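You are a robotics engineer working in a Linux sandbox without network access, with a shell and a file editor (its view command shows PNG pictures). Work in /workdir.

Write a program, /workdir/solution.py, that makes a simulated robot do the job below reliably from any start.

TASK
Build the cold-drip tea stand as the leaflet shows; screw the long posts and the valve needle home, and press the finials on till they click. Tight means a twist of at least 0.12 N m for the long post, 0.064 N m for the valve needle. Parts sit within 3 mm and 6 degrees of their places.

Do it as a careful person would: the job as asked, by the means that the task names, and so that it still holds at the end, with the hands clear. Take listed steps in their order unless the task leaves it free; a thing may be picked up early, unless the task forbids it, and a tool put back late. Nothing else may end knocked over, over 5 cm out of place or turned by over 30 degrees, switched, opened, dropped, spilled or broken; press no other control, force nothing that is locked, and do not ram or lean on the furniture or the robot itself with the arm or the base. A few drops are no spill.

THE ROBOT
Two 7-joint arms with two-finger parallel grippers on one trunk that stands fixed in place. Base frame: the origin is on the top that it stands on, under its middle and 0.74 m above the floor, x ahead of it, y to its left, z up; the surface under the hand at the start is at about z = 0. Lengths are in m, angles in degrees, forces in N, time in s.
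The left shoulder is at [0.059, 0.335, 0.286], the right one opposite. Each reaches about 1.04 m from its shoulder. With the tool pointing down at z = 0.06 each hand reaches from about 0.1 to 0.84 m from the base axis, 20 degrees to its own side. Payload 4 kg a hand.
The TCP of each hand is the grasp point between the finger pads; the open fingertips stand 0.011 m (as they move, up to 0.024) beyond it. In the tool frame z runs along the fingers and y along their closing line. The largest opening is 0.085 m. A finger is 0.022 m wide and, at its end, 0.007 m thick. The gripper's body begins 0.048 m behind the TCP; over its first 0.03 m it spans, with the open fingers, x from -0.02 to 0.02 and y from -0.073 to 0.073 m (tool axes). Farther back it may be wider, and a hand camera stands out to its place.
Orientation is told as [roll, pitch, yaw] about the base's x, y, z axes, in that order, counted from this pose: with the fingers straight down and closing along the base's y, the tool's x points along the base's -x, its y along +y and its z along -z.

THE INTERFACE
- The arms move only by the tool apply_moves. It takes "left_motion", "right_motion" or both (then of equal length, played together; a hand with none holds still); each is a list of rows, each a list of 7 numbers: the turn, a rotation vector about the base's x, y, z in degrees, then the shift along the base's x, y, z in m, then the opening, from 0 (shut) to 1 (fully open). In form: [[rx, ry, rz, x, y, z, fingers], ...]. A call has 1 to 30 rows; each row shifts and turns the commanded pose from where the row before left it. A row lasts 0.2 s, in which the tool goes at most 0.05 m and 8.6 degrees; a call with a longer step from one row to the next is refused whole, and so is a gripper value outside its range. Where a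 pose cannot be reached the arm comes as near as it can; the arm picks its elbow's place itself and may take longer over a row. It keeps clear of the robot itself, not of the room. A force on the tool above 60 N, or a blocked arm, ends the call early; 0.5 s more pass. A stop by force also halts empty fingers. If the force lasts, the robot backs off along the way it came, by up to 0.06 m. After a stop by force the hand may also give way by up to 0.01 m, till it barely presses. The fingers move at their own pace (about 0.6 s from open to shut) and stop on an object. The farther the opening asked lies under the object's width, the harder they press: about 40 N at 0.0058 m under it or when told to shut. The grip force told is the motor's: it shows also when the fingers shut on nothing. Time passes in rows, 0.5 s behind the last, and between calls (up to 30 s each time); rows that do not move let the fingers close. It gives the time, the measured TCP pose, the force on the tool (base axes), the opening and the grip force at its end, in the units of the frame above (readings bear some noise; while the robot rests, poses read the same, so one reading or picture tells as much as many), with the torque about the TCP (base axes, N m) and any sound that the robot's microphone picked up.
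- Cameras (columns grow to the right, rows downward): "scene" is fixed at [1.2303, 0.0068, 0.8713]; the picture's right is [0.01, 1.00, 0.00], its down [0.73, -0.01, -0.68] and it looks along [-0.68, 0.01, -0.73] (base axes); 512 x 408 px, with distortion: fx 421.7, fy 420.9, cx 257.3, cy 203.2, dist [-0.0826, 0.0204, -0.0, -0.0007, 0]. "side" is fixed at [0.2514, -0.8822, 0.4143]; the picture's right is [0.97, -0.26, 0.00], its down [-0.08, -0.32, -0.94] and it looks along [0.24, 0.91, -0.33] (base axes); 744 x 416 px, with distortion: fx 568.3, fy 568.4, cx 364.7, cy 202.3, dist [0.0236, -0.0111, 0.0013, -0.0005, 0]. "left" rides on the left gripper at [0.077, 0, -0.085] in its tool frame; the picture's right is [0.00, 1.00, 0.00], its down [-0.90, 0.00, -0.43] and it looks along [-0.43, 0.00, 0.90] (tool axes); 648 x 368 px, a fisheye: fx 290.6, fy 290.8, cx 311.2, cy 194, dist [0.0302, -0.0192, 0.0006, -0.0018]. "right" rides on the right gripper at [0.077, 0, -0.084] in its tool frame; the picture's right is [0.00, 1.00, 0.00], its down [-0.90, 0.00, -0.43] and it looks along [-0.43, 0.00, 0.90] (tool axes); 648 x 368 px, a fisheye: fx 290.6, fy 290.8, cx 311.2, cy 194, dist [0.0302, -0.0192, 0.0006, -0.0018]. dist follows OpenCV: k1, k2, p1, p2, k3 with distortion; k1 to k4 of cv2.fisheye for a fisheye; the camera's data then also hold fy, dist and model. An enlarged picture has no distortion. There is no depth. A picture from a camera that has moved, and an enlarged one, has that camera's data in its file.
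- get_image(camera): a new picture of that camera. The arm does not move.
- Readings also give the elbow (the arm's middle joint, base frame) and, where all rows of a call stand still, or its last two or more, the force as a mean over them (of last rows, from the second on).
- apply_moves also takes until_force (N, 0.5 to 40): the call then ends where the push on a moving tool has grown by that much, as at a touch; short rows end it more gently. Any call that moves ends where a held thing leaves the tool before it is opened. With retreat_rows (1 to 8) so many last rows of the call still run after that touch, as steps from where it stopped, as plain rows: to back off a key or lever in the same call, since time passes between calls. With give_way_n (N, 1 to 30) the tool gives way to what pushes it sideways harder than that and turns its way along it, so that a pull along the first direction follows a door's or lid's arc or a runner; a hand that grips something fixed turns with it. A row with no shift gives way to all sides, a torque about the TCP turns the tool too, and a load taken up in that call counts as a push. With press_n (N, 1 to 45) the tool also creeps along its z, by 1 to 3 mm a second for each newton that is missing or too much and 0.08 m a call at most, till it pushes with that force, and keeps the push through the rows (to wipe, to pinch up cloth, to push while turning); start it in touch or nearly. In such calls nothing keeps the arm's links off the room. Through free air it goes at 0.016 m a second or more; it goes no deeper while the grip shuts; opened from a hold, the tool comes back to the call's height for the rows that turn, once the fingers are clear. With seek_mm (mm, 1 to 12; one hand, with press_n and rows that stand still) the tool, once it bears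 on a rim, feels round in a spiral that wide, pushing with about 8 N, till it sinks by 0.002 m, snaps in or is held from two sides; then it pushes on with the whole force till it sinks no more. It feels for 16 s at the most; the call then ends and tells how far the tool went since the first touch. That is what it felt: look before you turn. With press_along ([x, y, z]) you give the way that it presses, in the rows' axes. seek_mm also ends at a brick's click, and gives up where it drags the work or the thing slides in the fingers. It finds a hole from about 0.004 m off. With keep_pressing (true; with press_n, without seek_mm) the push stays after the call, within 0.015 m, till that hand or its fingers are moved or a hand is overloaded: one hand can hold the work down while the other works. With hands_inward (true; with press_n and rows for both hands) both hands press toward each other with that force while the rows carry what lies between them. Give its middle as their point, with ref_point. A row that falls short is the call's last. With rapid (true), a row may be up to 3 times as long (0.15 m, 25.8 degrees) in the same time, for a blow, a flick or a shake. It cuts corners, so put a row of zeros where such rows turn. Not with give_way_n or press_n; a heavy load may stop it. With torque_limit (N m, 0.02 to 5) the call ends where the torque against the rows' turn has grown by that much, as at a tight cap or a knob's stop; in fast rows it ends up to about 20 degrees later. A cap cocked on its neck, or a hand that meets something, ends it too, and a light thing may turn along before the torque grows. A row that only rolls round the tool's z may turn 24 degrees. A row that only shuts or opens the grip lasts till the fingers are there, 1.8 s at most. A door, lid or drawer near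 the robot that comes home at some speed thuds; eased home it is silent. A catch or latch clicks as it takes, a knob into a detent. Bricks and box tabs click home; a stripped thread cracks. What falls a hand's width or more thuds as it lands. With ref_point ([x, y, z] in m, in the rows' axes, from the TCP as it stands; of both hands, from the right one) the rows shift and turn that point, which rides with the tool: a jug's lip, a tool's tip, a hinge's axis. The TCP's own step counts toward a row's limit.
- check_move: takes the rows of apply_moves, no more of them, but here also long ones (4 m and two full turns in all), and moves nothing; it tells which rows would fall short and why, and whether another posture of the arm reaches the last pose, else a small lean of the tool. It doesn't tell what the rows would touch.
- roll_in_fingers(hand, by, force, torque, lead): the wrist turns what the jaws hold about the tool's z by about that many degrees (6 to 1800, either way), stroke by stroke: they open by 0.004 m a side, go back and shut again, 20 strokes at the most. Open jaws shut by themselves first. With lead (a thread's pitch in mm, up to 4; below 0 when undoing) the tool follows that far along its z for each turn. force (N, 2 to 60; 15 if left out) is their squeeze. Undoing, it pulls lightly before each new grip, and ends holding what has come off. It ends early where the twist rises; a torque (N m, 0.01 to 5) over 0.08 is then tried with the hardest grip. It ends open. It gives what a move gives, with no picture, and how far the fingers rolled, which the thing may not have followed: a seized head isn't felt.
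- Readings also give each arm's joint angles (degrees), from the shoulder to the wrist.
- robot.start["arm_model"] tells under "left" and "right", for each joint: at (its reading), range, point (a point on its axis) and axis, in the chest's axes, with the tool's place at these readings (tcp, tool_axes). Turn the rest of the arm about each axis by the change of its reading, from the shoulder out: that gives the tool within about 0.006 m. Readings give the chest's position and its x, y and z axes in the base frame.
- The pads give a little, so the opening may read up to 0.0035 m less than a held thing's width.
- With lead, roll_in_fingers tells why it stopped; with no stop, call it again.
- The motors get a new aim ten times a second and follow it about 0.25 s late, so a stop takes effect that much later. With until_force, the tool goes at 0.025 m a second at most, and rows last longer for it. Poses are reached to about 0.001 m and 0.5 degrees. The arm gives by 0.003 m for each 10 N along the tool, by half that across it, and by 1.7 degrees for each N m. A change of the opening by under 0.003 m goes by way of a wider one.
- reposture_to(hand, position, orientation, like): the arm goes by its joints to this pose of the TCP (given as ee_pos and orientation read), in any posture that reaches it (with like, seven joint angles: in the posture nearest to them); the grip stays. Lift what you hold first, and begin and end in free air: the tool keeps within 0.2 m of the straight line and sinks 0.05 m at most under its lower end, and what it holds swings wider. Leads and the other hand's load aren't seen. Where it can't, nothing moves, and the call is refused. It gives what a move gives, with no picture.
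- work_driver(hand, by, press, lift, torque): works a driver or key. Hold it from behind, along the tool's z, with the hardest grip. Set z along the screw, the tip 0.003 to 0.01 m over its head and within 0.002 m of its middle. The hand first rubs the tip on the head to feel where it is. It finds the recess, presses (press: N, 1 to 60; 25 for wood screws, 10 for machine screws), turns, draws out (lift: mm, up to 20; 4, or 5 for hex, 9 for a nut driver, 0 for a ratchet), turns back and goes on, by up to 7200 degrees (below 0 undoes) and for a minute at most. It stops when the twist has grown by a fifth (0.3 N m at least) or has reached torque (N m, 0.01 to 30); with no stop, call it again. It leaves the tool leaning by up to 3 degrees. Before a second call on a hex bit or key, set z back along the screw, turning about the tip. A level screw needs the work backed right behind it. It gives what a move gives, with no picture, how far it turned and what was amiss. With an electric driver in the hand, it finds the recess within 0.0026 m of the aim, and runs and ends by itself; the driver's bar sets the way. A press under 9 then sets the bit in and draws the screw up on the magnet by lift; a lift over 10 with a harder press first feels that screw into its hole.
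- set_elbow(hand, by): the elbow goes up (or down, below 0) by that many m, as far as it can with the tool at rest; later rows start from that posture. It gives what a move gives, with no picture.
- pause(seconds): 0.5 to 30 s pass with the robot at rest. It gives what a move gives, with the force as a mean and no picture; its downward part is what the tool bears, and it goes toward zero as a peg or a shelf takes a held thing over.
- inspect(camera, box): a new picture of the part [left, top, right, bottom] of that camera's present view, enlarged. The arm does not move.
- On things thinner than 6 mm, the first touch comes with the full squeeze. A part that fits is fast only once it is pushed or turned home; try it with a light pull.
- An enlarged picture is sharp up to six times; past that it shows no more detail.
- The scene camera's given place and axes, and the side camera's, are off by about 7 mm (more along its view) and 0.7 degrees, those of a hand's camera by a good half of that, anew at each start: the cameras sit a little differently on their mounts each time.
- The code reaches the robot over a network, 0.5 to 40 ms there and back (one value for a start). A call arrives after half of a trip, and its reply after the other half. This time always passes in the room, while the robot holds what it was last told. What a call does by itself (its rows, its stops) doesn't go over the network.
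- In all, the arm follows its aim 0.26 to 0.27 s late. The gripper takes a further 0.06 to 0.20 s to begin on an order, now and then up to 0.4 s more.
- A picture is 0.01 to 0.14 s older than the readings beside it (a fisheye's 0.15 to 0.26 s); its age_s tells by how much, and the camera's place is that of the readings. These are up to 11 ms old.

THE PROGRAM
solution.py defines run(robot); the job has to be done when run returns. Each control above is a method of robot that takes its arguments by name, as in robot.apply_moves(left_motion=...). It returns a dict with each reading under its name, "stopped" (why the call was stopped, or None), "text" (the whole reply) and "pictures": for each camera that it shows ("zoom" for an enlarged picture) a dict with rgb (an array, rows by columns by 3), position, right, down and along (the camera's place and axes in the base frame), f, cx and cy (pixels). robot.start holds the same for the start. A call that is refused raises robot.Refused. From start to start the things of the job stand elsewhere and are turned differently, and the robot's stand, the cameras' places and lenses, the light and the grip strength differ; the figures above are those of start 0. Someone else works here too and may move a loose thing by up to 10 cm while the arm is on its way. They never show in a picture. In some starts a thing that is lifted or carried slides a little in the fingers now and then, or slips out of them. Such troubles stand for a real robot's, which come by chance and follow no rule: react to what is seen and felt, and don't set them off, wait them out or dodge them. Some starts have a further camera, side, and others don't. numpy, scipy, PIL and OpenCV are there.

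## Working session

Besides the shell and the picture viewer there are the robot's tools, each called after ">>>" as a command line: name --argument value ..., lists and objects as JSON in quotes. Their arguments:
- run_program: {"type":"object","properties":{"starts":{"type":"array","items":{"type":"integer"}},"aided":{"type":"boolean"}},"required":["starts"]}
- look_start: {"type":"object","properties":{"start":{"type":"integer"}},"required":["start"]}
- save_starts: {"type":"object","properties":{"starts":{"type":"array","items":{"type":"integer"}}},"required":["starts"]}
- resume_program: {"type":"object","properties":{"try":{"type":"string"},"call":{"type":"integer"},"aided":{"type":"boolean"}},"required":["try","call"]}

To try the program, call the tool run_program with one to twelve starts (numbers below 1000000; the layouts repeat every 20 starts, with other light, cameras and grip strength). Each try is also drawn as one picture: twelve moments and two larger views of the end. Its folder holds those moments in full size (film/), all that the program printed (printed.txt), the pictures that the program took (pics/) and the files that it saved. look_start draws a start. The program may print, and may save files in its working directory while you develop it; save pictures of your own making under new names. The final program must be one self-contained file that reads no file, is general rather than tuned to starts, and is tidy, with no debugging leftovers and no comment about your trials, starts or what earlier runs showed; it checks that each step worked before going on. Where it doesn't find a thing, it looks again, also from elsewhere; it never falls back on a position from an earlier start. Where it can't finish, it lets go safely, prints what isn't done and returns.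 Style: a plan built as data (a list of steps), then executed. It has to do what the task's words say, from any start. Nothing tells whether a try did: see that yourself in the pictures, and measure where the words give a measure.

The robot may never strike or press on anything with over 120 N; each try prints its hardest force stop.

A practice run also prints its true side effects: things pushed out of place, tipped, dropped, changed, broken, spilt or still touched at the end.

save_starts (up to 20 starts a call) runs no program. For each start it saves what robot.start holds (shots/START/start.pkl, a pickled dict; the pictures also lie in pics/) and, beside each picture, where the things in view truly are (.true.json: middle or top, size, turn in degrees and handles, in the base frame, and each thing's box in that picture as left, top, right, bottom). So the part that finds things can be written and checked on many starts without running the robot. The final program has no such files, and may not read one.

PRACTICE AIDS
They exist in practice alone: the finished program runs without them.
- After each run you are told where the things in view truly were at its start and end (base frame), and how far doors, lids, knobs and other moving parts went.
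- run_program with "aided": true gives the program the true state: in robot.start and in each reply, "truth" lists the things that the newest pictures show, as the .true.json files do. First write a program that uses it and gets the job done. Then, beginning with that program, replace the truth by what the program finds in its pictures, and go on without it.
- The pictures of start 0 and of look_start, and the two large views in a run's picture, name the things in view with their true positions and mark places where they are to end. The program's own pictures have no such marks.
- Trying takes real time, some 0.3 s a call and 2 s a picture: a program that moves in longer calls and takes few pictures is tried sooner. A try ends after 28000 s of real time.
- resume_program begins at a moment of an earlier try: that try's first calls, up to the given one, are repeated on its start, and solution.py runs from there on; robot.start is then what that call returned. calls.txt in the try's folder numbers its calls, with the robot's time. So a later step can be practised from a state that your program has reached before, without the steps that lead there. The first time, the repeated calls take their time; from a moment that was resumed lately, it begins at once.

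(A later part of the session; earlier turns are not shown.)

>>> run_program --starts '[304,305,306,307,308,309,310,311,312,315,318,319]' --aided false

```text
start 304: the program ran to its end; ended at 1124 s after 589 calls; force stops 0; side effects: none; picture: runs/027_start304/film.png
truly, at the start (base frame, m): stand plinth middle [0.505, 0.127, 0.024], turned -144.0 degrees; cork coaster middle [0.716, 0.256, 0.016], turned -57.0 degrees; white beaker middle [0.59, 0.008, 0.042], turned -111.0 degrees; stand shelf middle [0.371, -0.18, 0.025], turned 45.0 degrees; short post middle [0.149, -0.207, 0.011], turned -45.0 degrees; stand shelf middle [0.433, -0.243, 0.025], turned 45.0 degrees; short post middle [0.581, -0.178, 0.044], turned 67.0 degrees; green dripper middle [0.769, 0.358, 0.025], turned -17.0 degrees; leaf strainer middle [0.663, 0.053, 0.033], turned -142.0 degrees; red spreader middle [0.576, 0.37, 0.012], turned -91.0 degrees; water tank middle [0.807, 0.151, 0.048], turned 1.0 degrees; tank lid middle [0.689, -0.064, 0.016], turned 74.0 degrees; long post middle [0.202, -0.131, 0.07], turned 45.0 degrees; brass finial middle [0.171, -0.051, 0.01], turned 37.0 degrees; long post middle [0.251, -0.081, 0.07], turned 45.0 degrees; brass finial middle [0.142, -0.103, 0.01], turned 161.0 degrees
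truly, at the end (base frame, m): stand plinth middle [0.506, 0.127, 0.024], turned -144.0 degrees; cork coaster middle [0.506, 0.127, 0.032], turned -56.0 degrees; white beaker middle [0.506, 0.127, 0.07], turned -77.0 degrees; stand shelf middle [0.505, 0.127, 0.131], turned 36.0 degrees; short post middle [0.445, 0.084, 0.18], turned -179.0 degrees; stand shelf middle [0.506, 0.128, 0.211], turned 36.0 degrees; short post middle [0.567, 0.171, 0.18], turned 59.0 degrees; green dripper middle [0.505, 0.127, 0.137], turned -24.0 degrees; leaf strainer middle [0.506, 0.128, 0.149], turned -137.0 degrees; red spreader middle [0.506, 0.128, 0.177], turned -85.0 degrees; water tank middle [0.506, 0.129, 0.245], turned 9.0 degrees; tank lid middle [0.505, 0.128, 0.284], turned 128.0 degrees; long post middle [0.445, 0.084, 0.086], turned 46.0 degrees; brass finial middle [0.445, 0.084, 0.226], turned 40.0 degrees; long post middle [0.566, 0.171, 0.086], turned 50.0 degrees; brass finial middle [0.567, 0.171, 0.226], turned 161.0 degrees
The stand is built.

start 305: the program ran to its end; ended at 1035 s after 578 calls; force stops 0; side effects: none; picture: runs/027_start305/film.png
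truly, at the start (base frame, m): stand plinth middle [0.486, 0.051, 0.024], turned 46.0 degrees; cork coaster middle [0.687, 0.049, 0.016], turned -11.0 degrees; white beaker middle [0.617, -0.093, 0.042], turned 127.0 degrees; stand shelf middle [0.377, -0.184, 0.025], turned 46.0 degrees; short post middle [0.593, 0.014, 0.054], turned 29.0 degrees; stand shelf middle [0.44, -0.245, 0.025], turned 46.0 degrees; short post middle [0.363, -0.044, 0.054], turned 66.0 degrees; green dripper middle [0.724, 0.177, 0.035], turned 45.0 degrees; leaf strainer middle [0.612, 0.436, 0.022], turned -125.0 degrees; red spreader middle [0.547, 0.215, 0.022], turned 71.0 degrees; water tank middle [0.621, 0.178, 0.048], turned -43.0 degrees; tank lid middle [0.808, 0.147, 0.018], turned 161.0 degrees; long post middle [0.206, -0.138, 0.07], turned 46.0 degrees; brass finial middle [0.128, -0.196, 0.01], turned 88.0 degrees; long post middle [0.255, -0.087, 0.07], turned 46.0 degrees; brass finial middle [0.318, 0.012, 0.02], turned 68.0 degrees
truly, at the end (base frame, m): stand plinth middle [0.487, 0.052, 0.024], turned 46.0 degrees; cork coaster middle [0.487, 0.052, 0.032], turned -34.0 degrees; white beaker middle [0.486, 0.051, 0.07], turned 160.0 degrees; stand shelf middle [0.487, 0.052, 0.211], turned 46.0 degrees; short post middle [0.539, 0.105, 0.18], turned 30.0 degrees; stand shelf middle [0.487, 0.051, 0.131], turned 46.0 degrees; short post middle [0.435, -0.002, 0.18], turned 59.0 degrees; green dripper middle [0.487, 0.052, 0.137], turned 36.0 degrees; leaf strainer middle [0.487, 0.053, 0.149], turned 125.0 degrees; red spreader middle [0.487, 0.053, 0.177], turned 68.0 degrees; water tank middle [0.488, 0.052, 0.245], turned -44.0 degrees; tank lid middle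 [0.488, 0.052, 0.284], turned 154.0 degrees; long post middle [0.434, -0.002, 0.086], turned 47.0 degrees; brass finial middle [0.539, 0.105, 0.226], turned 91.0 degrees; long post middle [0.539, 0.106, 0.086], turned 84.0 degrees; brass finial middle [0.435, -0.002, 0.226], turned 65.0 degrees
spreader: the fingers did not close on it
The stand is built.

start 306: the program ran to its end; ended at 1358 s after 745 calls; force stops 0; side effects: none; picture: runs/027_start306/film.png
truly, at the start (base frame, m): stand plinth middle [0.513, 0.166, 0.024], turned -143.0 degrees; cork coaster middle [0.721, 0.158, 0.016], turned -134.0 degrees; white beaker middle [0.516, -0.105, 0.042], turned -110.0 degrees; stand shelf middle [0.371, -0.18, 0.025], turned 45.0 degrees; short post middle [0.247, -0.311, 0.011], turned -46.0 degrees; stand shelf middle [0.433, -0.243, 0.025], turned 45.0 degrees; short post middle [0.105, -0.072, 0.011], turned -136.0 degrees; green dripper middle [0.626, 0.405, 0.025], turned 94.0 degrees; leaf strainer middle [0.68, 0.053, 0.033], turned 169.0 degrees; red spreader middle [0.573, 0.343, 0.012], turned -121.0 degrees; water tank middle [0.892, 0.266, 0.027], turned 131.0 degrees; tank lid middle [0.737, -0.011, 0.017], turned -34.0 degrees; long post middle [0.202, -0.131, 0.07], turned 45.0 degrees; brass finial middle [0.328, -0.064, 0.02], turned 30.0 degrees; long post middle [0.251, -0.081, 0.07], turned 45.0 degrees; brass finial middle [0.397, -0.072, 0.02], turned 119.0 degrees
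truly, at the end (base frame, m): stand plinth middle [0.513, 0.166, 0.024], turned -143.0 degrees; cork coaster middle [0.512, 0.167, 0.032], turned -169.0 degrees; white beaker middle [0.512, 0.166, 0.07], turned -117.0 degrees; stand shelf middle [0.513, 0.166, 0.131], turned 37.0 degrees; short post middle [0.453, 0.121, 0.18], turned -110.0 degrees; stand shelf middle [0.513, 0.167, 0.211], turned 37.0 degrees; short post middle [0.573, 0.211, 0.18], turned 174.0 degrees; green dripper middle [0.513, 0.167, 0.137], turned 95.0 degrees; leaf strainer middle [0.514, 0.168, 0.149], turned 163.0 degrees; red spreader middle [0.514, 0.168, 0.177], turned -116.0 degrees; water tank middle [0.513, 0.168, 0.245], turned 53.0 degrees; tank lid middle [0.513, 0.168, 0.284], turned 16.0 degrees; long post middle [0.453, 0.121, 0.086], turned 44.0 degrees; brass finial middle [0.453, 0.121, 0.226], turned 33.0 degrees; long post middle [0.572, 0.211, 0.086], turned 46.0 degrees; brass finial middle [0.573, 0.211, 0.226], turned 116.0 degrees
finial: the fingers met something
The stand is built.

start 307: the program ran to its end; ended at 1244 s after 694 calls; force stops 0; side effects: none; picture: runs/027_start307/film.png
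truly, at the start (base frame, m): stand plinth middle [0.702, 0.019, 0.024], turned 41.0 degrees; cork coaster middle [0.585, -0.161, 0.016], turned 134.0 degrees; white beaker middle [0.42, 0.086, 0.042], turned -15.0 degrees; stand shelf middle [0.371, -0.18, 0.025], turned 45.0 degrees; short post middle [0.583, 0.068, 0.054], turned 100.0 degrees; stand shelf middle [0.433, -0.243, 0.025], turned 45.0 degrees; short post middle [0.375, -0.045, 0.054], turned 117.0 degrees; green dripper middle [0.624, 0.402, 0.025], turned -161.0 degrees; leaf strainer middle [0.75, 0.365, 0.023], turned -108.0 degrees; red spreader middle [0.592, 0.237, 0.022], turned 20.0 degrees; water tank middle [0.669, 0.197, 0.048], turned 126.0 degrees; tank lid middle [0.831, 0.258, 0.014], turned -161.0 degrees; long post middle [0.202, -0.131, 0.07], turned 45.0 degrees; brass finial middle [0.121, -0.173, 0.01], turned -88.0 degrees; long post middle [0.251, -0.081, 0.07], turned 45.0 degrees; brass finial middle [0.109, -0.109, 0.01], turned 34.0 degrees
truly, at the end (base frame, m): stand plinth middle [0.571, 0.052, 0.024], turned 42.0 degrees; cork coaster middle [0.572, 0.051, 0.032], turned 176.0 degrees; white beaker middle [0.572, 0.052, 0.07], turned -10.0 degrees; stand shelf middle [0.571, 0.052, 0.131], turned 42.0 degrees; short post middle [0.627, 0.102, 0.18], turned 72.0 degrees; stand shelf middle [0.572, 0.052, 0.211], turned 42.0 degrees; short post middle [0.516, 0.001, 0.18], turned 118.0 degrees; green dripper middle [0.572, 0.052, 0.137], turned -168.0 degrees; leaf strainer middle [0.571, 0.052, 0.149], turned -116.0 degrees; red spreader middle [0.571, 0.052, 0.177], turned 19.0 degrees; water tank middle [0.572, 0.051, 0.245], turned 127.0 degrees; tank lid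 middle [0.572, 0.051, 0.284], turned 164.0 degrees; long post middle [0.516, 0.001, 0.086], turned 58.0 degrees; brass finial middle [0.627, 0.102, 0.226], turned -89.0 degrees; long post middle [0.627, 0.102, 0.086], turned 58.0 degrees; brass finial middle [0.516, 0.001, 0.226], turned 41.0 degrees
plinth: the fingers did not close on it
plinth: the fingers did not close on it
plinth: the fingers did not close on it
plinth: it slipped out of the fingers
lid: the fingers did not close on it
The stand is built.

start 308: the program ran to its end; ended at 1030 s after 565 calls; force stops 0; side effects: none; picture: runs/027_start308/film.png
truly, at the start (base frame, m): stand plinth middle [0.489, 0.104, 0.024], turned -95.0 degrees; cork coaster middle [0.636, 0.087, 0.016], turned -12.0 degrees; white beaker middle [0.649, 0.005, 0.042], turned 109.0 degrees; stand shelf middle [0.54, -0.165, 0.025], turned 90.0 degrees; short post middle [0.345, -0.191, 0.054], turned 161.0 degrees; stand shelf middle [0.628, -0.165, 0.025], turned 90.0 degrees; short post middle [0.46, -0.048, 0.054], turned -53.0 degrees; green dripper middle [0.391, 0.278, 0.035], turned 4.0 degrees; leaf strainer middle [0.466, 0.437, 0.033], turned 72.0 degrees; red spreader middle [0.309, 0.353, 0.012], turned -9.0 degrees; water tank middle [0.515, 0.276, 0.048], turned 86.0 degrees; tank lid middle [0.654, 0.239, 0.018], turned 116.0 degrees; long post middle [0.385, -0.25, 0.07], turned 90.0 degrees; brass finial middle [0.367, 0.048, 0.02], turned 152.0 degrees; long post middle [0.385, -0.18, 0.07], turned 90.0 degrees; brass finial middle [0.321, -0.276, 0.014], turned 71.0 degrees
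truly, at the end (base frame, m): stand plinth middle [0.492, 0.106, 0.024], turned -94.0 degrees; cork coaster middle [0.492, 0.106, 0.032], turned -31.0 degrees; white beaker middle [0.491, 0.107, 0.07], turned 123.0 degrees; stand shelf middle [0.492, 0.106, 0.131], turned -94.0 degrees; short post middle [0.497, 0.181, 0.18], turned 157.0 degrees; stand shelf middle [0.492, 0.106, 0.211], turned -94.0 degrees; short post middle [0.487, 0.031, 0.18], turned -40.0 degrees; green dripper middle [0.492, 0.106, 0.137], turned 10.0 degrees; leaf strainer middle [0.492, 0.107, 0.149], turned 80.0 degrees; red spreader middle [0.492, 0.107, 0.177], turned 0.0 degrees; water tank middle [0.492, 0.106, 0.245], turned 76.0 degrees; tank lid middle [0.491, 0.106, 0.284], turned 102.0 degrees; long post middle [0.487, 0.031, 0.086], turned 105.0 degrees; brass finial middle [0.497, 0.181, 0.226], turned 155.0 degrees; long post middle [0.497, 0.181, 0.086], turned 96.0 degrees; brass finial middle [0.487, 0.031, 0.226], turned 147.0 degrees
short post: it does not sit in its place
shelf: it slipped out of the fingers
The stand is built.

start 309: the program ran to its end; ended at 1268 s after 684 calls; force stops 0; side effects: none; picture: runs/027_start309/film.png
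truly, at the start (base frame, m): stand plinth middle [0.484, 0.053, 0.024], turned 45.0 degrees; cork coaster middle [0.775, 0.03, 0.016], turned 35.0 degrees; white beaker middle [0.582, -0.138, 0.042], turned 77.0 degrees; stand shelf middle [0.371, -0.18, 0.025], turned 45.0 degrees; short post middle [0.244, -0.292, 0.011], turned 134.0 degrees; stand shelf middle [0.433, -0.243, 0.025], turned 45.0 degrees; short post middle [0.378, -0.025, 0.054], turned 164.0 degrees; green dripper middle [0.639, 0.175, 0.035], turned 7.0 degrees; leaf strainer middle [0.419, 0.124, 0.033], turned 130.0 degrees; red spreader middle [0.769, 0.341, 0.012], turned 118.0 degrees; water tank middle [0.602, -0.002, 0.048], turned -142.0 degrees; tank lid middle [0.819, 0.165, 0.018], turned -17.0 degrees; long post middle [0.202, -0.131, 0.07], turned 45.0 degrees; brass finial middle [0.153, -0.211, 0.01], turned -51.0 degrees; long post middle [0.251, -0.081, 0.07], turned 45.0 degrees; brass finial middle [0.465, -0.098, 0.02], turned -134.0 degrees
truly, at the end (base frame, m): stand plinth middle [0.486, 0.053, 0.024], turned 45.0 degrees; cork coaster middle [0.486, 0.053, 0.032], turned -33.0 degrees; white beaker middle [0.485, 0.053, 0.07], turned 109.0 degrees; stand shelf middle [0.485, 0.053, 0.211], turned 45.0 degrees; short post middle [0.433, -0.001, 0.18], turned -37.0 degrees; stand shelf middle [0.487, 0.053, 0.131], turned 45.0 degrees; short post middle [0.539, 0.105, 0.18], turned 144.0 degrees; green dripper middle [0.487, 0.052, 0.137], turned 11.0 degrees; leaf strainer middle [0.487, 0.052, 0.149], turned 124.0 degrees; red spreader middle [0.486, 0.053, 0.177], turned 121.0 degrees; water tank middle [0.487, 0.053, 0.245], turned -143.0 degrees; tank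 lid middle [0.488, 0.053, 0.284], turned -28.0 degrees; long post middle [0.433, 0.0, 0.086], turned 76.0 degrees; brass finial middle [0.432, -0.001, 0.226], turned -52.0 degrees; long post middle [0.539, 0.106, 0.086], turned 61.0 degrees; brass finial middle [0.539, 0.105, 0.226], turned -134.0 degrees
coaster: it slipped out of the fingers
tank: it slipped out of the fingers
The stand is built.

start 310: the program ran to its end; ended at 1604 s after 835 calls; force stops 0; side effects: none; picture: runs/027_start310/film.png
truly, at the start (base frame, m): stand plinth middle [0.484, 0.053, 0.024], turned 45.0 degrees; cork coaster middle [0.74, 0.11, 0.016], turned -78.0 degrees; white beaker middle [0.605, -0.118, 0.042], turned -162.0 degrees; stand shelf middle [0.371, -0.18, 0.025], turned 45.0 degrees; short post middle [0.129, -0.197, 0.011], turned -42.0 degrees; stand shelf middle [0.433, -0.243, 0.025], turned 45.0 degrees; short post middle [0.477, 0.177, 0.054], turned 28.0 degrees; green dripper middle [0.565, 0.346, 0.025], turned 110.0 degrees; leaf strainer middle [0.653, -0.038, 0.033], turned -85.0 degrees; red spreader middle [0.68, 0.36, 0.022], turned 130.0 degrees; water tank middle [0.687, 0.258, 0.048], turned -96.0 degrees; tank lid middle [0.777, 0.332, 0.008], turned 101.0 degrees; long post middle [0.202, -0.131, 0.07], turned 45.0 degrees; brass finial middle [0.405, -0.066, 0.02], turned -131.0 degrees; long post middle [0.251, -0.081, 0.07], turned 45.0 degrees; brass finial middle [0.578, 0.001, 0.02], turned 111.0 degrees
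truly, at the end (base frame, m): stand plinth middle [0.485, 0.053, 0.024], turned 45.0 degrees; cork coaster middle [0.485, 0.053, 0.032], turned -74.0 degrees; white beaker middle [0.485, 0.053, 0.07], turned -127.0 degrees; stand shelf middle [0.486, 0.053, 0.211], turned 45.0 degrees; short post middle [0.432, 0.0, 0.18], turned -176.0 degrees; stand shelf middle [0.485, 0.053, 0.131], turned 44.0 degrees; short post middle [0.539, 0.105, 0.18], turned 26.0 degrees; green dripper middle [0.485, 0.053, 0.137], turned 111.0 degrees; leaf strainer middle [0.486, 0.053, 0.149], turned -90.0 degrees; red spreader middle [0.487, 0.053, 0.177], turned 129.0 degrees; water tank middle [0.485, 0.053, 0.245], turned -91.0 degrees; tank lid middle [0.486, 0.053, 0.284], turned 93.0 degrees; long post middle [0.432, 0.0, 0.086], turned 46.0 degrees; brass finial middle [0.539, 0.105, 0.226], turned -146.0 degrees; long post middle [0.539, 0.105, 0.086], turned 58.0 degrees; brass finial middle [0.432, 0.0, 0.226], turned 105.0 degrees
short post: it slipped out of the fingers
short post: it does not go in
short post: it does not sit in its place
short post: it slipped out of the fingers
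shelf: it does not go in
The stand is built.

start 311: the program ran to its end; ended at 1256 s after 646 calls; force stops 0; side effects: none; picture: runs/027_start311/film.png
truly, at the start (base frame, m): stand plinth middle [0.484, 0.053, 0.024], turned 45.0 degrees; cork coaster middle [0.598, 0.008, 0.016], turned -142.0 degrees; white beaker middle [0.736, -0.029, 0.038], turned -148.0 degrees; stand shelf middle [0.371, -0.18, 0.025], turned 45.0 degrees; short post middle [0.392, -0.065, 0.054], turned 7.0 degrees; stand shelf middle [0.433, -0.243, 0.025], turned 45.0 degrees; short post middle [0.533, -0.069, 0.054], turned -78.0 degrees; green dripper middle [0.555, 0.209, 0.035], turned 45.0 degrees; leaf strainer middle [0.684, 0.339, 0.033], turned -7.0 degrees; red spreader middle [0.815, 0.057, 0.017], turned 73.0 degrees; water tank middle [0.668, 0.068, 0.048], turned 59.0 degrees; tank lid middle [0.858, 0.139, 0.018], turned -99.0 degrees; long post middle [0.202, -0.131, 0.07], turned 45.0 degrees; brass finial middle [0.125, -0.079, 0.01], turned 132.0 degrees; long post middle [0.251, -0.081, 0.07], turned 45.0 degrees; brass finial middle [0.307, -0.168, 0.02], turned -138.0 degrees
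truly, at the end (base frame, m): stand plinth middle [0.484, 0.049, 0.024], turned 44.0 degrees; cork coaster middle [0.485, 0.049, 0.032], turned -151.0 degrees; white beaker middle [0.484, 0.049, 0.07], turned -165.0 degrees; stand shelf middle [0.484, 0.05, 0.211], turned 43.0 degrees; short post middle [0.43, -0.003, 0.18], turned 3.0 degrees; stand shelf middle [0.484, 0.049, 0.131], turned 44.0 degrees; short post middle [0.539, 0.101, 0.18], turned -89.0 degrees; green dripper middle [0.484, 0.049, 0.137], turned 38.0 degrees; leaf strainer middle [0.485, 0.05, 0.149], turned -5.0 degrees; red spreader middle [0.485, 0.05, 0.177], turned -165.0 degrees; water tank middle [0.484, 0.05, 0.245], turned 62.0 degrees; tank lid middle [0.483, 0.049, 0.284], turned -116.0 degrees; long post middle [0.43, -0.003, 0.086], turned 43.0 degrees; brass finial middle [0.43, -0.003, 0.226], turned 4.0 degrees; long post middle [0.539, 0.1, 0.086], turned 50.0 degrees; brass finial middle [0.539, 0.101, 0.226], turned -140.0 degrees
The stand is built.

start 312: the program ran to its end; ended at 892 s after 495 calls; force stops 0; side effects: none; picture: runs/027_start312/film.png
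truly, at the start (base frame, m): stand plinth middle [0.455, 0.03, 0.024], turned 90.0 degrees; cork coaster middle [0.562, 0.084, 0.016], turned -155.0 degrees; white beaker middle [0.674, -0.071, 0.042], turned 164.0 degrees; stand shelf middle [0.54, -0.215, 0.025], turned 90.0 degrees; short post middle [0.338, -0.281, 0.054], turned -100.0 degrees; stand shelf middle [0.628, -0.215, 0.025], turned 90.0 degrees; short post middle [0.689, -0.171, 0.044], turned 137.0 degrees; green dripper middle [0.302, 0.376, 0.025], turned -99.0 degrees; leaf strainer middle [0.64, 0.193, 0.033], turned -104.0 degrees; red spreader middle [0.416, 0.186, 0.022], turned -80.0 degrees; water tank middle [0.534, 0.444, 0.038], turned 61.0 degrees; tank lid middle [0.389, 0.322, 0.018], turned -61.0 degrees; long post middle [0.385, -0.3, 0.07], turned 90.0 degrees; brass finial middle [0.687, -0.285, 0.01], turned -49.0 degrees; long post middle [0.385, -0.23, 0.07], turned 90.0 degrees; brass finial middle [0.444, -0.315, 0.02], turned -144.0 degrees
truly, at the end (base frame, m): stand plinth middle [0.455, 0.03, 0.024], turned 90.0 degrees; cork coaster middle [0.455, 0.031, 0.032], turned 133.0 degrees; white beaker middle [0.455, 0.03, 0.07], turned 124.0 degrees; stand shelf middle [0.455, 0.029, 0.131], turned -90.0 degrees; short post middle [0.455, 0.105, 0.18], turned -105.0 degrees; stand shelf middle [0.456, 0.03, 0.211], turned -90.0 degrees; short post middle [0.456, -0.045, 0.18], turned 140.0 degrees; green dripper middle [0.455, 0.03, 0.137], turned -90.0 degrees; leaf strainer middle [0.456, 0.031, 0.149], turned -112.0 degrees; red spreader middle [0.456, 0.031, 0.177], turned -81.0 degrees; water tank middle [0.455, 0.031, 0.245], turned 58.0 degrees; tank lid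 middle [0.455, 0.031, 0.284], turned -68.0 degrees; long post middle [0.455, -0.045, 0.086], turned 105.0 degrees; brass finial middle [0.455, 0.105, 0.226], turned -49.0 degrees; long post middle [0.455, 0.105, 0.086], turned 99.0 degrees; brass finial middle [0.456, -0.045, 0.226], turned -151.0 degrees
The stand is built.

start 315: the program ran to its end; ended at 2338 s after 1638 calls; force stops 0; side effects: none; picture: runs/027_start315/film.png
truly, at the start (base frame, m): stand plinth middle [0.435, 0.029, 0.024], turned -75.0 degrees; cork coaster middle [0.682, -0.016, 0.014], turned 172.0 degrees; white beaker middle [0.588, -0.047, 0.042], turned -169.0 degrees; stand shelf middle [0.54, -0.215, 0.025], turned 90.0 degrees; short post middle [0.425, -0.299, 0.054], turned -21.0 degrees; stand shelf middle [0.628, -0.215, 0.025], turned 90.0 degrees; short post middle [0.659, 0.078, 0.054], turned -53.0 degrees; green dripper middle [0.348, 0.427, 0.025], turned -124.0 degrees; leaf strainer middle [0.652, 0.166, 0.033], turned 170.0 degrees; red spreader middle [0.302, 0.333, 0.012], turned -164.0 degrees; water tank middle [0.391, 0.2, 0.048], turned -150.0 degrees; tank lid middle [0.383, 0.294, 0.018], turned -53.0 degrees; long post middle [0.385, -0.3, 0.07], turned 90.0 degrees; brass finial middle [0.398, -0.113, 0.02], turned 81.0 degrees; long post middle [0.385, -0.23, 0.07], turned 90.0 degrees; brass finial middle [0.416, -0.372, 0.01], turned 77.0 degrees
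truly, at the end (base frame, m): stand plinth middle [0.435, 0.029, 0.024], turned -75.0 degrees; cork coaster middle [0.436, 0.028, 0.032], turned 133.0 degrees; white beaker middle [0.436, 0.027, 0.07], turned -165.0 degrees; stand shelf middle [0.435, 0.028, 0.131], turned 106.0 degrees; short post middle [0.415, 0.101, 0.18], turned -15.0 degrees; stand shelf middle [0.435, 0.029, 0.211], turned 106.0 degrees; short post middle [0.455, -0.044, 0.18], turned -51.0 degrees; green dripper middle [0.435, 0.027, 0.137], turned -119.0 degrees; leaf strainer middle [0.436, 0.028, 0.149], turned 168.0 degrees; red spreader middle [0.436, 0.027, 0.177], turned -170.0 degrees; water tank middle [0.391, 0.2, 0.048], turned -150.0 degrees; tank lid middle [0.383, 0.294, 0.018], turned -53.0 degrees; long post middle [0.455, -0.044, 0.086], turned 102.0 degrees; brass finial middle [0.415, 0.101, 0.226], turned 91.0 degrees; long post middle [0.415, 0.101, 0.086], turned 100.0 degrees; brass finial middle [0.115, -0.222, 0.01], turned 5.0 degrees
short post: it slipped out of the fingers
shelf: it slipped out of the fingers
finial: it slipped out of the fingers
finial: it is not to be seen
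finial: it is not to be seen
finial: it is not to be seen
finial: it is not to be seen
finial: it is not to be seen
finial: it is not to be seen
finial: it is not to be seen
finial: it is not to be seen
Not done: finial, tank, needle, lid

start 318: the program ran to its end; ended at 1000 s after 550 calls; force stops 0; side effects: none; picture: runs/027_start318/film.png
truly, at the start (base frame, m): stand plinth middle [0.464, 0.051, 0.024], turned -133.0 degrees; cork coaster middle [0.741, 0.034, 0.016], turned 17.0 degrees; white beaker middle [0.547, 0.195, 0.042], turned 5.0 degrees; stand shelf middle [0.381, -0.179, 0.025], turned 46.0 degrees; short post middle [0.208, 0.003, 0.011], turned 47.0 degrees; stand shelf middle [0.444, -0.24, 0.025], turned 46.0 degrees; short post middle [0.157, -0.175, 0.044], turned 95.0 degrees; green dripper middle [0.831, 0.197, 0.035], turned -159.0 degrees; leaf strainer middle [0.617, 0.4, 0.023], turned 133.0 degrees; red spreader middle [0.724, 0.34, 0.022], turned 127.0 degrees; water tank middle [0.601, 0.283, 0.048], turned -95.0 degrees; tank lid middle [0.614, 0.009, 0.018], turned -135.0 degrees; long post middle [0.21, -0.133, 0.07], turned 46.0 degrees; brass finial middle [0.171, -0.107, 0.02], turned -95.0 degrees; long post middle [0.258, -0.082, 0.07], turned 46.0 degrees; brass finial middle [0.328, -0.004, 0.02], turned -118.0 degrees
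truly, at the end (base frame, m): stand plinth middle [0.465, 0.051, 0.024], turned -133.0 degrees; cork coaster middle [0.465, 0.051, 0.032], turned -107.0 degrees; white beaker middle [0.465, 0.051, 0.07], turned 11.0 degrees; stand shelf middle [0.465, 0.05, 0.131], turned 47.0 degrees; short post middle [0.414, -0.004, 0.18], turned 85.0 degrees; stand shelf middle [0.464, 0.051, 0.211], turned 47.0 degrees; short post middle [0.516, 0.106, 0.18], turned 89.0 degrees; green dripper middle [0.466, 0.05, 0.137], turned -172.0 degrees; leaf strainer middle [0.466, 0.05, 0.149], turned 126.0 degrees; red spreader middle [0.465, 0.05, 0.177], turned 129.0 degrees; water tank middle [0.465, 0.05, 0.245], turned -98.0 degrees; tank lid middle [0.464, 0.051, 0.284], turned -142.0 degrees; long post middle [0.414, -0.004, 0.086], turned 51.0 degrees; brass finial middle [0.414, -0.004, 0.226], turned -93.0 degrees; long post middle [0.516, 0.106, 0.086], turned 54.0 degrees; brass finial middle [0.516, 0.106, 0.226], turned -115.0 degrees
The stand is built.

start 319: the program ran to its end; ended at 1482 s after 739 calls; force stops 0; side effects: none; picture: runs/027_start319/film.png
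truly, at the start (base frame, m): stand plinth middle [0.484, 0.053, 0.024], turned 45.0 degrees; cork coaster middle [0.846, 0.141, 0.016], turned 115.0 degrees; white beaker middle [0.567, -0.14, 0.042], turned 132.0 degrees; stand shelf middle [0.371, -0.18, 0.025], turned 45.0 degrees; short post middle [0.268, -0.129, 0.054], turned 102.0 degrees; stand shelf middle [0.433, -0.243, 0.025], turned 45.0 degrees; short post middle [0.122, -0.062, 0.011], turned 45.0 degrees; green dripper middle [0.647, 0.192, 0.035], turned 68.0 degrees; leaf strainer middle [0.748, 0.388, 0.022], turned -81.0 degrees; red spreader middle [0.447, 0.161, 0.022], turned 53.0 degrees; water tank middle [0.639, 0.015, 0.048], turned 71.0 degrees; tank lid middle [0.839, 0.295, 0.008], turned -44.0 degrees; long post middle [0.202, -0.131, 0.07], turned 45.0 degrees; brass finial middle [0.342, 0.057, 0.02], turned 148.0 degrees; long post middle [0.251, -0.081, 0.07], turned 45.0 degrees; brass finial middle [0.17, -0.215, 0.01], turned -150.0 degrees
truly, at the end (base frame, m): stand plinth middle [0.485, 0.053, 0.024], turned 45.0 degrees; cork coaster middle [0.485, 0.052, 0.032], turned -2.0 degrees; white beaker middle [0.485, 0.052, 0.07], turned 156.0 degrees; stand shelf middle [0.486, 0.052, 0.211], turned 45.0 degrees; short post middle [0.538, 0.106, 0.18], turned 137.0 degrees; stand shelf middle [0.484, 0.053, 0.131], turned 45.0 degrees; short post middle [0.432, 0.0, 0.18], turned -38.0 degrees; green dripper middle [0.485, 0.053, 0.137], turned 74.0 degrees; leaf strainer middle [0.486, 0.053, 0.149], turned -173.0 degrees; red spreader middle [0.486, 0.054, 0.177], turned 33.0 degrees; water tank middle [0.485, 0.052, 0.245], turned 71.0 degrees; tank lid middle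 [0.486, 0.053, 0.284], turned -41.0 degrees; long post middle [0.432, 0.0, 0.086], turned 55.0 degrees; brass finial middle [0.538, 0.106, 0.226], turned -144.0 degrees; long post middle [0.538, 0.106, 0.086], turned 57.0 degrees; brass finial middle [0.432, 0.0, 0.226], turned 33.0 degrees
finial: the fingers did not close on it
finial: no hand can take it
The stand is built.
```

```bash
cd /workdir; md5sum solution.py; ls runs/027_start315 runs/027_start315/film; ls runs/027_start315/pics | wc -l; ls runs/027_start315/pics | tail -5; cat runs/027_start315/printed.txt; sed -n 140,424p src/m4_find.py
```

```text
5d3de3e28db7c38667886f694ef446f8  solution.py
runs/027_start315:
calls.txt
film
film.png
pics
printed.txt
solution.py

runs/027_start315/film:
00_0s.png
01_55s.png
02_126s.png
03_225s.png
04_362s.png
05_563s.png
06_780s.png
07_1022s.png
08_1261s.png
09_1564s.png
10_1926s.png
11_2338s.png
838
990_zoom.png
993_zoom.json
993_zoom.png
996_zoom.json
996_zoom.png
short post: it slipped out of the fingers
shelf: it slipped out of the fingers
finial: it slipped out of the fingers
finial: it is not to be seen
finial: it is not to be seen
finial: it is not to be seen
finial: it is not to be seen
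finial: it is not to be seen
finial: it is not to be seen
finial: it is not to be seen
finial: it is not to be seen
Not done: finial, tank, needle, lid
        behind, turned = turn("z", yaw)[:2, 1], turn("z", yaw) @ lean
        feet = spots[spots @ behind < 0.15]
        feet = feet[agreement(views, maps, at_height(feet + behind * 0.02, 0.035)) > 0]
        if len(feet):
            scores = contrast(views, maps, [moved(turned, [*foot, 0]) for foot in feet], half, [18, 60])
            guesses.append((scores.max(), np.r_[feet[scores.argmax()] * 100, yaw]))
    fits = [climb(lambda s: contrast(views, maps, [board(s)], half, [4, 12])[0], state)
            for _, state in sorted(guesses, key=lambda guess: -guess[0])[:6]]
    score, state = max(fits, key=lambda fit: fit[0], default=(0, None))
    return Thing("leaflet", board(state), margin=4 * MM, score=score) if score > 0.25 else None


def lies(name):
    """The ways in which the part may lie: its axes, and how unusual that is."""
    if name in OBLONG:
        return [(turn("z", yaw), 0.0) for yaw in range(0, 180, 5)]
    if name == "coaster":
        return [(np.eye(4), 0.0)]
    odd = {"lid": (), "spreader": (30, 130), "strainer": (76,), "finial": (30, 90, 158)}.get(name, (30, 60, 90))
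    inverted = [] if "post" in name else [(turn("x", 180), 0.15 if name == "beaker" else 0.05)]
    return [(np.eye(4), 0.0), *inverted,
            *((turn("z", yaw) @ turn("y", tilt), 0.04 if tilt > 70 else 0.08)
              for tilt in odd for yaw in range(0, 360, 15))]


def settled(shape, place, floor):
    """The pose raised or lowered till the part's lowest point is at the height of floor."""
    return moved(place, UP * (floor - apply(place, shape.point)[:, 2].min()))


def tipped(shape, place, axis, degrees):
    """The pose turned about the part's middle."""
    middle = apply(place, shape.middle)
    return shift(*middle) @ turn(axis, degrees) @ shift(*-middle) @ place


class Rest(NamedTuple):
    """A way for a part to rest: its pose, the height of its floor, how unusual it is, and how surely it is seen."""
    place: np.ndarray = None
    floor: float = 0.0
    level: bool = True
    unusual: float = 0.0
    score: float = 0.0


def surest(rests):
    return max([Rest(), *rests], key=attrgetter("score"))


class Search:
    """Looks for parts that lie on the table, over a region; what is found is not taken for another part again."""

    def __init__(self, views, table, low, high, step, built):
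        self.views, self.table, self.step = views, table, step
        self.grid = cells(low, high, step)
        self.on_mat = table.inset(self.grid) > 0
        self.possible = np.float32([table.bears(row) for row in self.grid]) * self.nearness(self.grid)
        self.claimed = [np.zeros_like(view.clear) for view in views]
        self.taken, self.screens = set(built), [(thing.shape, thing.pose) for thing in built]

    def nearness(self, xy):
        """Parts are less likely far from the mat."""
        return np.clip(1.4 + 4 * self.table.inset(xy), 0.4, 1)

    def claim(self, thing):
        """Leaves the pixels of a known thing out of further searches."""
        self.taken.add(thing)
        for solid in thing.shape.solids:
            if not solid.hole:
                points = apply(thing.pose, solid.edges()[:, 0])
                for view, mask in zip(self.views, self.claimed):
                    view.paint(mask, points, 1, 2)

    def maps(self, name):
        """For each look of the part, a map for each view of where it shows."""
        return {look: [view.likeness(look) * (1 - np.float32(0.7) * mask)
                       for view, mask in zip(self.views, self.claimed)] for look in SHAPES[name].swatches}

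    def colour_peaks(self, name, maps):
        """Yields the poses in which the part's colours fit best: score, spot, how unusual, pose."""
        shape, (rows, cols) = SHAPES[name], self.on_mat.shape
        pad = int(shape.reach / self.step) + 2

        @cache
        def layer(look, level):
            planes = [flat_agreement(self.views, maps[look], self.grid, floor + level * self.step)
                      for floor in (MAT_TOP, 0.0)]
            return np.pad(np.where(self.on_mat, *planes), pad)

        for axes, unusual in lies(name):
            place = settled(shape, axes @ shift(*-shape.middle), 0.005 if name == "shelf" else 0.0)
            swatches = [(look, *at) for look, points in shape.swatches.items()
                        for at in np.round(apply(place, points) / self.step).astype(int)]
            score = sum(layer(look, level)[pad + i:pad + i + rows, pad + j:pad + j + cols]
                        for look, i, j, level in swatches) * self.possible / len(swatches)
            for _ in range(4):
                i, j = np.unravel_index(score.argmax(), score.shape)
                yield score[i, j] - unusual, self.grid[i, j], unusual, moved(place, [*self.grid[i, j], 0])
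                score[max(i - 6, 0):i + 7, max(j - 6, 0):j + 7] = 0

    def guesses(self, name, maps, count, apart):
        """The best of the colour peaks, so many degrees apart where they are on the same spot."""
        peaks, chosen = sorted(self.colour_peaks(name, maps), key=lambda peak: -peak[0]), []
        for score, spot, unusual, place in peaks:
            peers = [c for c in chosen if bool(c[1]) == bool(unusual)]
            twins = [c for c in peers if np.linalg.norm(c[0] - spot) < 0.025]
            alike = any(angle(c[2][:3, 2], place[:3, 2]) < apart for c in twins)
            if score > max(0.12, 0.5 * peaks[0][0]) and len(peers) < (count if unusual else 3) and not alike:
                chosen.append((spot, unusual, place))
        return chosen

    def rests(self, name, spot, unusual, place):
        """The ways in which a guess may rest: beside the mat, on it, on rails, or across its border."""
        shape, inset = SHAPES[name], self.table.inset(spot)
        level = abs(place[2, 2]) > 0.99 and name != "needle"
        on_mat, beside = inset > -shape.radius - 0.005, inset < (0.005 if level else shape.radius)
        for floor in itertools.compress((0.0, MAT_TOP, MAT_TOP + RAIL), (beside, on_mat, name == "shelf")):
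            yield Rest(place, floor, level, unusual)
        if on_mat and inset < shape.radius and level:
            border = np.cross(UP, self.table.outward(spot))
            for tilt in (14, 27):
                yield Rest(tipped(shape, place, border, tilt), 0.0, False, unusual + 0.05)

    def refine(self, shape, rest, views, reach):
        """Fits the part to the edges in the views, as it rests on its floor."""
        give = 0 if rest.level else 8
        place = best_shift(shape, views, settled(shape, rest.place, rest.floor), np.eye(3), reach, self.screens)
        place = fit_pose(shape, views, place, [3, 3, give / 6, give, give, 8], screens=self.screens,
                         spreads=(reach / MM / 4, 2, 1.5) if give or shape.radius > 0.05 else (1.5,)).place
        place = settled(shape, place, rest.floor)
        fits = [fit_pose(shape, [view], place, [2, 2, give / 12, give / 3, give / 3, 2], spreads=(1.2, 0.8, 0.6),
                         screens=self.screens) for view in views]
        return Fit(fits[0].place, *np.mean([fit[1:] for fit in fits], 0))

    def judge(self, name, maps, rest, reach=0.008):
        """A way to rest as it fits the nearest views best, with its score from 0 to 1."""
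        shape = SHAPES[name]
        place = settled(shape, rest.place, rest.floor)
        views = sorted((view for view in self.views if view.frames(shape, place)),
                       key=lambda view: np.linalg.norm(view.eye - apply(place, shape.middle)))[:3]
        if not views:
            return Rest()
        place, quality, _ = self.refine(shape, rest, views, reach)
        if name in LOOKALIKES and quality > SURE:
            rival = self.refine(SHAPES[LOOKALIKES[name]], rest._replace(place=place), views, reach / 4)
            quality *= rival.quality < quality + 0.2
        colour = np.concatenate([agreement(self.views, maps[look], apply(place, points))
                                 for look, points in shape.swatches.items()]).mean()
        likely = (1 - rest.unusual) * self.nearness(place[:2, 3]) * self.plausible(name, place, rest.floor)
        return rest._replace(place=place, score=np.sqrt(colour) * quality * likely)

    def trials(self, name, maps, count, apart, reach, enough):
        """The ways to rest of the best guesses, judged till the score of one is enough."""
        trials = []
        for guess in self.guesses(name, maps, count, apart):
            if surest(trials).score <= enough:
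                trials += [self.judge(name, maps, rest, reach) for rest in self.rests(name, *guess)]
        return trials

    def find(self, name, reach=0.012):
        """How the part rests, as far as views from afar show it."""
        return surest(self.trials(name, self.maps(name), 6, 40, reach, 0.6))

    def study(self, name):
        """The same for close views, with more ways to lie."""
        shape, maps = SHAPES[name], self.maps(name)
        count, apart = (60, 10) if shape.reach < 0.03 else (12, 40)
        best = surest(self.trials(name, maps, count, apart, 0.008, 0.8))
        for degrees in (0, 10, -10, 10, -10, 0) if best.score <= 0.8 and not best.level else ():
            best = surest([best, self.judge(name, maps, best._replace(place=tipped(shape, best.place, "z", degrees)))])
        return best

    def assign(self, parts, least):
        """Finds the parts, the surest first, so that none is given the place of another."""
        queue = [(-1.0, k, part) for k, part in enumerate(parts)]
        while queue:
            before, k, part = heapq.heappop(queue)
            part.lose()
            place, *_, score = self.find(part.name)
            if score > least and (score > PLAIN or not queue or score >= -queue[0][0]):
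                part.pose, part.score = place, score
                self.claim(part)
            elif score > least or before == -1.0:
                heapq.heappush(queue, (-score, k, part))

    def plausible(self, name, place, floor):
        """Less than 1 for a pose that is inside the mat or another thing, or that hangs in the air."""
        shape, table = SHAPES[name], self.table
        inside, points = apply(place, np.concatenate(list(shape.swatches.values()))), apply(place, shape.point)
        clash = any(np.mean(t.shape.gap(apply(inverse(t.pose), inside)) < -MM) > 0.1 for t in self.taken)
        sunk = np.max(np.minimum(table.inset(points[:, :2]), MAT_TOP - points[:, 2])) > 0.005
        hangs = floor > 0 and table.inset(apply(place, shape.middle)[:2]) < -0.006
        return 0.0 if clash else 0.7 if sunk or hangs else 1.0


def leanings(name):
    """The part's axes for all the ways in which it may lean, some degrees apart."""
    apart, oblong = 12 if SHAPES[name].reach > 0.043 else 18, name in OBLONG
    return [turn("z", way) @ turn("y", tilt) @ turn("z", spin - way)
            for tilt in (range(0, 37, apart) if oblong else sorted({*range(0, 181, apart), 90}))
            for way in np.linspace(0, 360, int(360 * np.sin(np.radians(tilt)) / apart) + 1, endpoint=False)
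            for spin in range(0, 180 if oblong else 1, 10)]


class Hunt:
    """Looks in a search's views and region for a part that may lean on any of the things or lie on top of them."""

    STEP = 0.004

    def __init__(self, search, name, things):
        self.name, self.shape, self.things = name, SHAPES[name], things
        self.views, self.screens = search.views, search.screens
        self.heart = next(iter(self.shape.swatches.values())).mean(0)
        reach = np.linalg.norm(self.shape.point - self.heart, axis=1).max()
        pad = int(reach / self.STEP) + 2
        grid = cells(search.grid[0, 0] - (pad + 4) * self.STEP, search.grid[-1, -1] + (pad + 4) * self.STEP, self.STEP)
        top = max([0.03, *(apply(place, shape.point)[:, 2].max() for shape, place in self.screens)])
        heights = np.arange(-pad, top / self.STEP + 2 * pad) * self.STEP
        self.origin = np.r_[grid[0, 0], heights[0]]
        self.gaps = np.dstack([np.float32(self.gap(at_height(grid, z))) for z in heights])
        self.colours = {look: np.dstack([flat_agreement(self.views, maps, grid, z) for z in heights])
                        for look, maps in search.maps(name).items()}
        body = next(iter(self.colours.values())) * (self.gaps > 0) * (self.gaps < reach + 0.012)
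        body = uniform_filter(body, min(int(1.4 * self.shape.radius / self.STEP), 9))[pad:-pad, pad:-pad, pad:-pad]
        self.spots = pad + np.argwhere(body > max(0.3 * body.max(), np.sort(body, None)[-20000:][0]))

    def gap(self, points):
        return np.min([thing.shape.gap(apply(inverse(thing.pose), points)) for thing in self.things], 0)

    def read(self, volume, spots, points):
        """For each of the spots, the volume's values at the points round it."""
        strides = np.array(volume.strides) // volume.itemsize
        return volume.ravel()[(spots @ strides)[:, None] + np.round(points / self.STEP).astype(int) @ strides]

    def peaks(self):
        """Yields (merit, pose) for the places where the part, leaning in each way, touches something and shows best."""
        shape, outline = self.shape, spread_out(self.shape.hull, 40)
        for axes in leanings(self.name):
            place = axes @ shift(*-self.heart)
            gaps = self.read(self.gaps, self.spots, apply(place, outline))
            spots = self.spots[(np.abs(gaps.min(1) - 3 * MM) < 9 * MM) & (np.mean(gaps < 0, 1) < 0.6)]
            if not len(spots):
                continue
            colour = np.hstack([self.read(self.colours[look], spots, apply(place, points))
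                                for look, points in shape.swatches.items()]).mean(1)
            best = np.argsort(-colour)[:3000 if abs(axes[2, 2]) > 0.999 and self.name not in OBLONG else 200]
            at = self.origin + spots[best] * self.STEP
            edges = edge_contrast(shape, self.views, moved(place, at[0]), at - at[0], 3 * MM, 0.15)
            merit = np.sqrt(colour[best]) * edges
            for _ in range(3):
                yield merit.max(), moved(place, at[merit.argmax()])
                merit[np.linalg.norm(at - at[merit.argmax()], axis=1) < 0.012] = 0

    def rests_at(self, place):
        """Whether the part touches something at that pose, and is not inside anything."""
        inside = apply(moved(place, UP * 3 * MM), np.concatenate(list(self.shape.swatches.values())))
        return -0.004 < self.gap(apply(place, self.shape.hull)).min() < 0.012 and np.mean(self.gap(inside) < 0) < 0.1

    def judge(self, start):
        """The pose near start that fits the views best, with its score from 0 to 1."""
        shape = self.shape
        place = fit_pose(shape, self.views, start, [4, 4, 4, 10, 10, 10], spreads=(4, 3, 2, 1.5, 1),
                         screens=self.screens).place
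        views = [view for view in self.views if view.frames(shape, place)]
        if len(views) < 2 or not self.rests_at(place):
            return Rest(place)
        fits = [fit_pose(shape, [view], place, [2, 2, 0.7, 2.5, 2.5, 2], spreads=(1.2, 0.8, 0.6), screens=self.screens)
                for view in views]
        quality = np.average([fit.quality for fit in fits], weights=[fit.length + 1e-6 for fit in fits])
        likely = 0.9 - 0.1 * angle(place[:3, 2], UP) / 180
        return Rest(place, score=likely * certainty(shape, views, Fit(place, quality, 0.0)))

    def find(self):
        """How the part lies: the best of the peaks, or that one moved along itself or turned end for end."""
        shape, starts = self.shape, []
        marks = np.array([shape.middle, shape.middle + np.eye(3)[0 if self.name in OBLONG else 2] * 0.03])
        for _, place in sorted(self.peaks(), key=lambda peak: -peak[0]):
            if len(starts) < 24 and all(np.abs(apply(place - other, marks)).max() > 0.01 for other in starts):
                starts.append(place)
        rests = sorted(map(self.judge, starts), key=attrgetter("score"))[-3:]
        waist = shift(*self.heart)
        for place, *_ in list(rests):
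            along = best_shift(shape, self.views, place, place[:3, [0, 2]].T, shape.reach / 3, self.screens)
            rests += [self.judge(along), self.judge(place @ waist @ turn("x", 180) @ inverse(waist))]
        return surest(rests)
```

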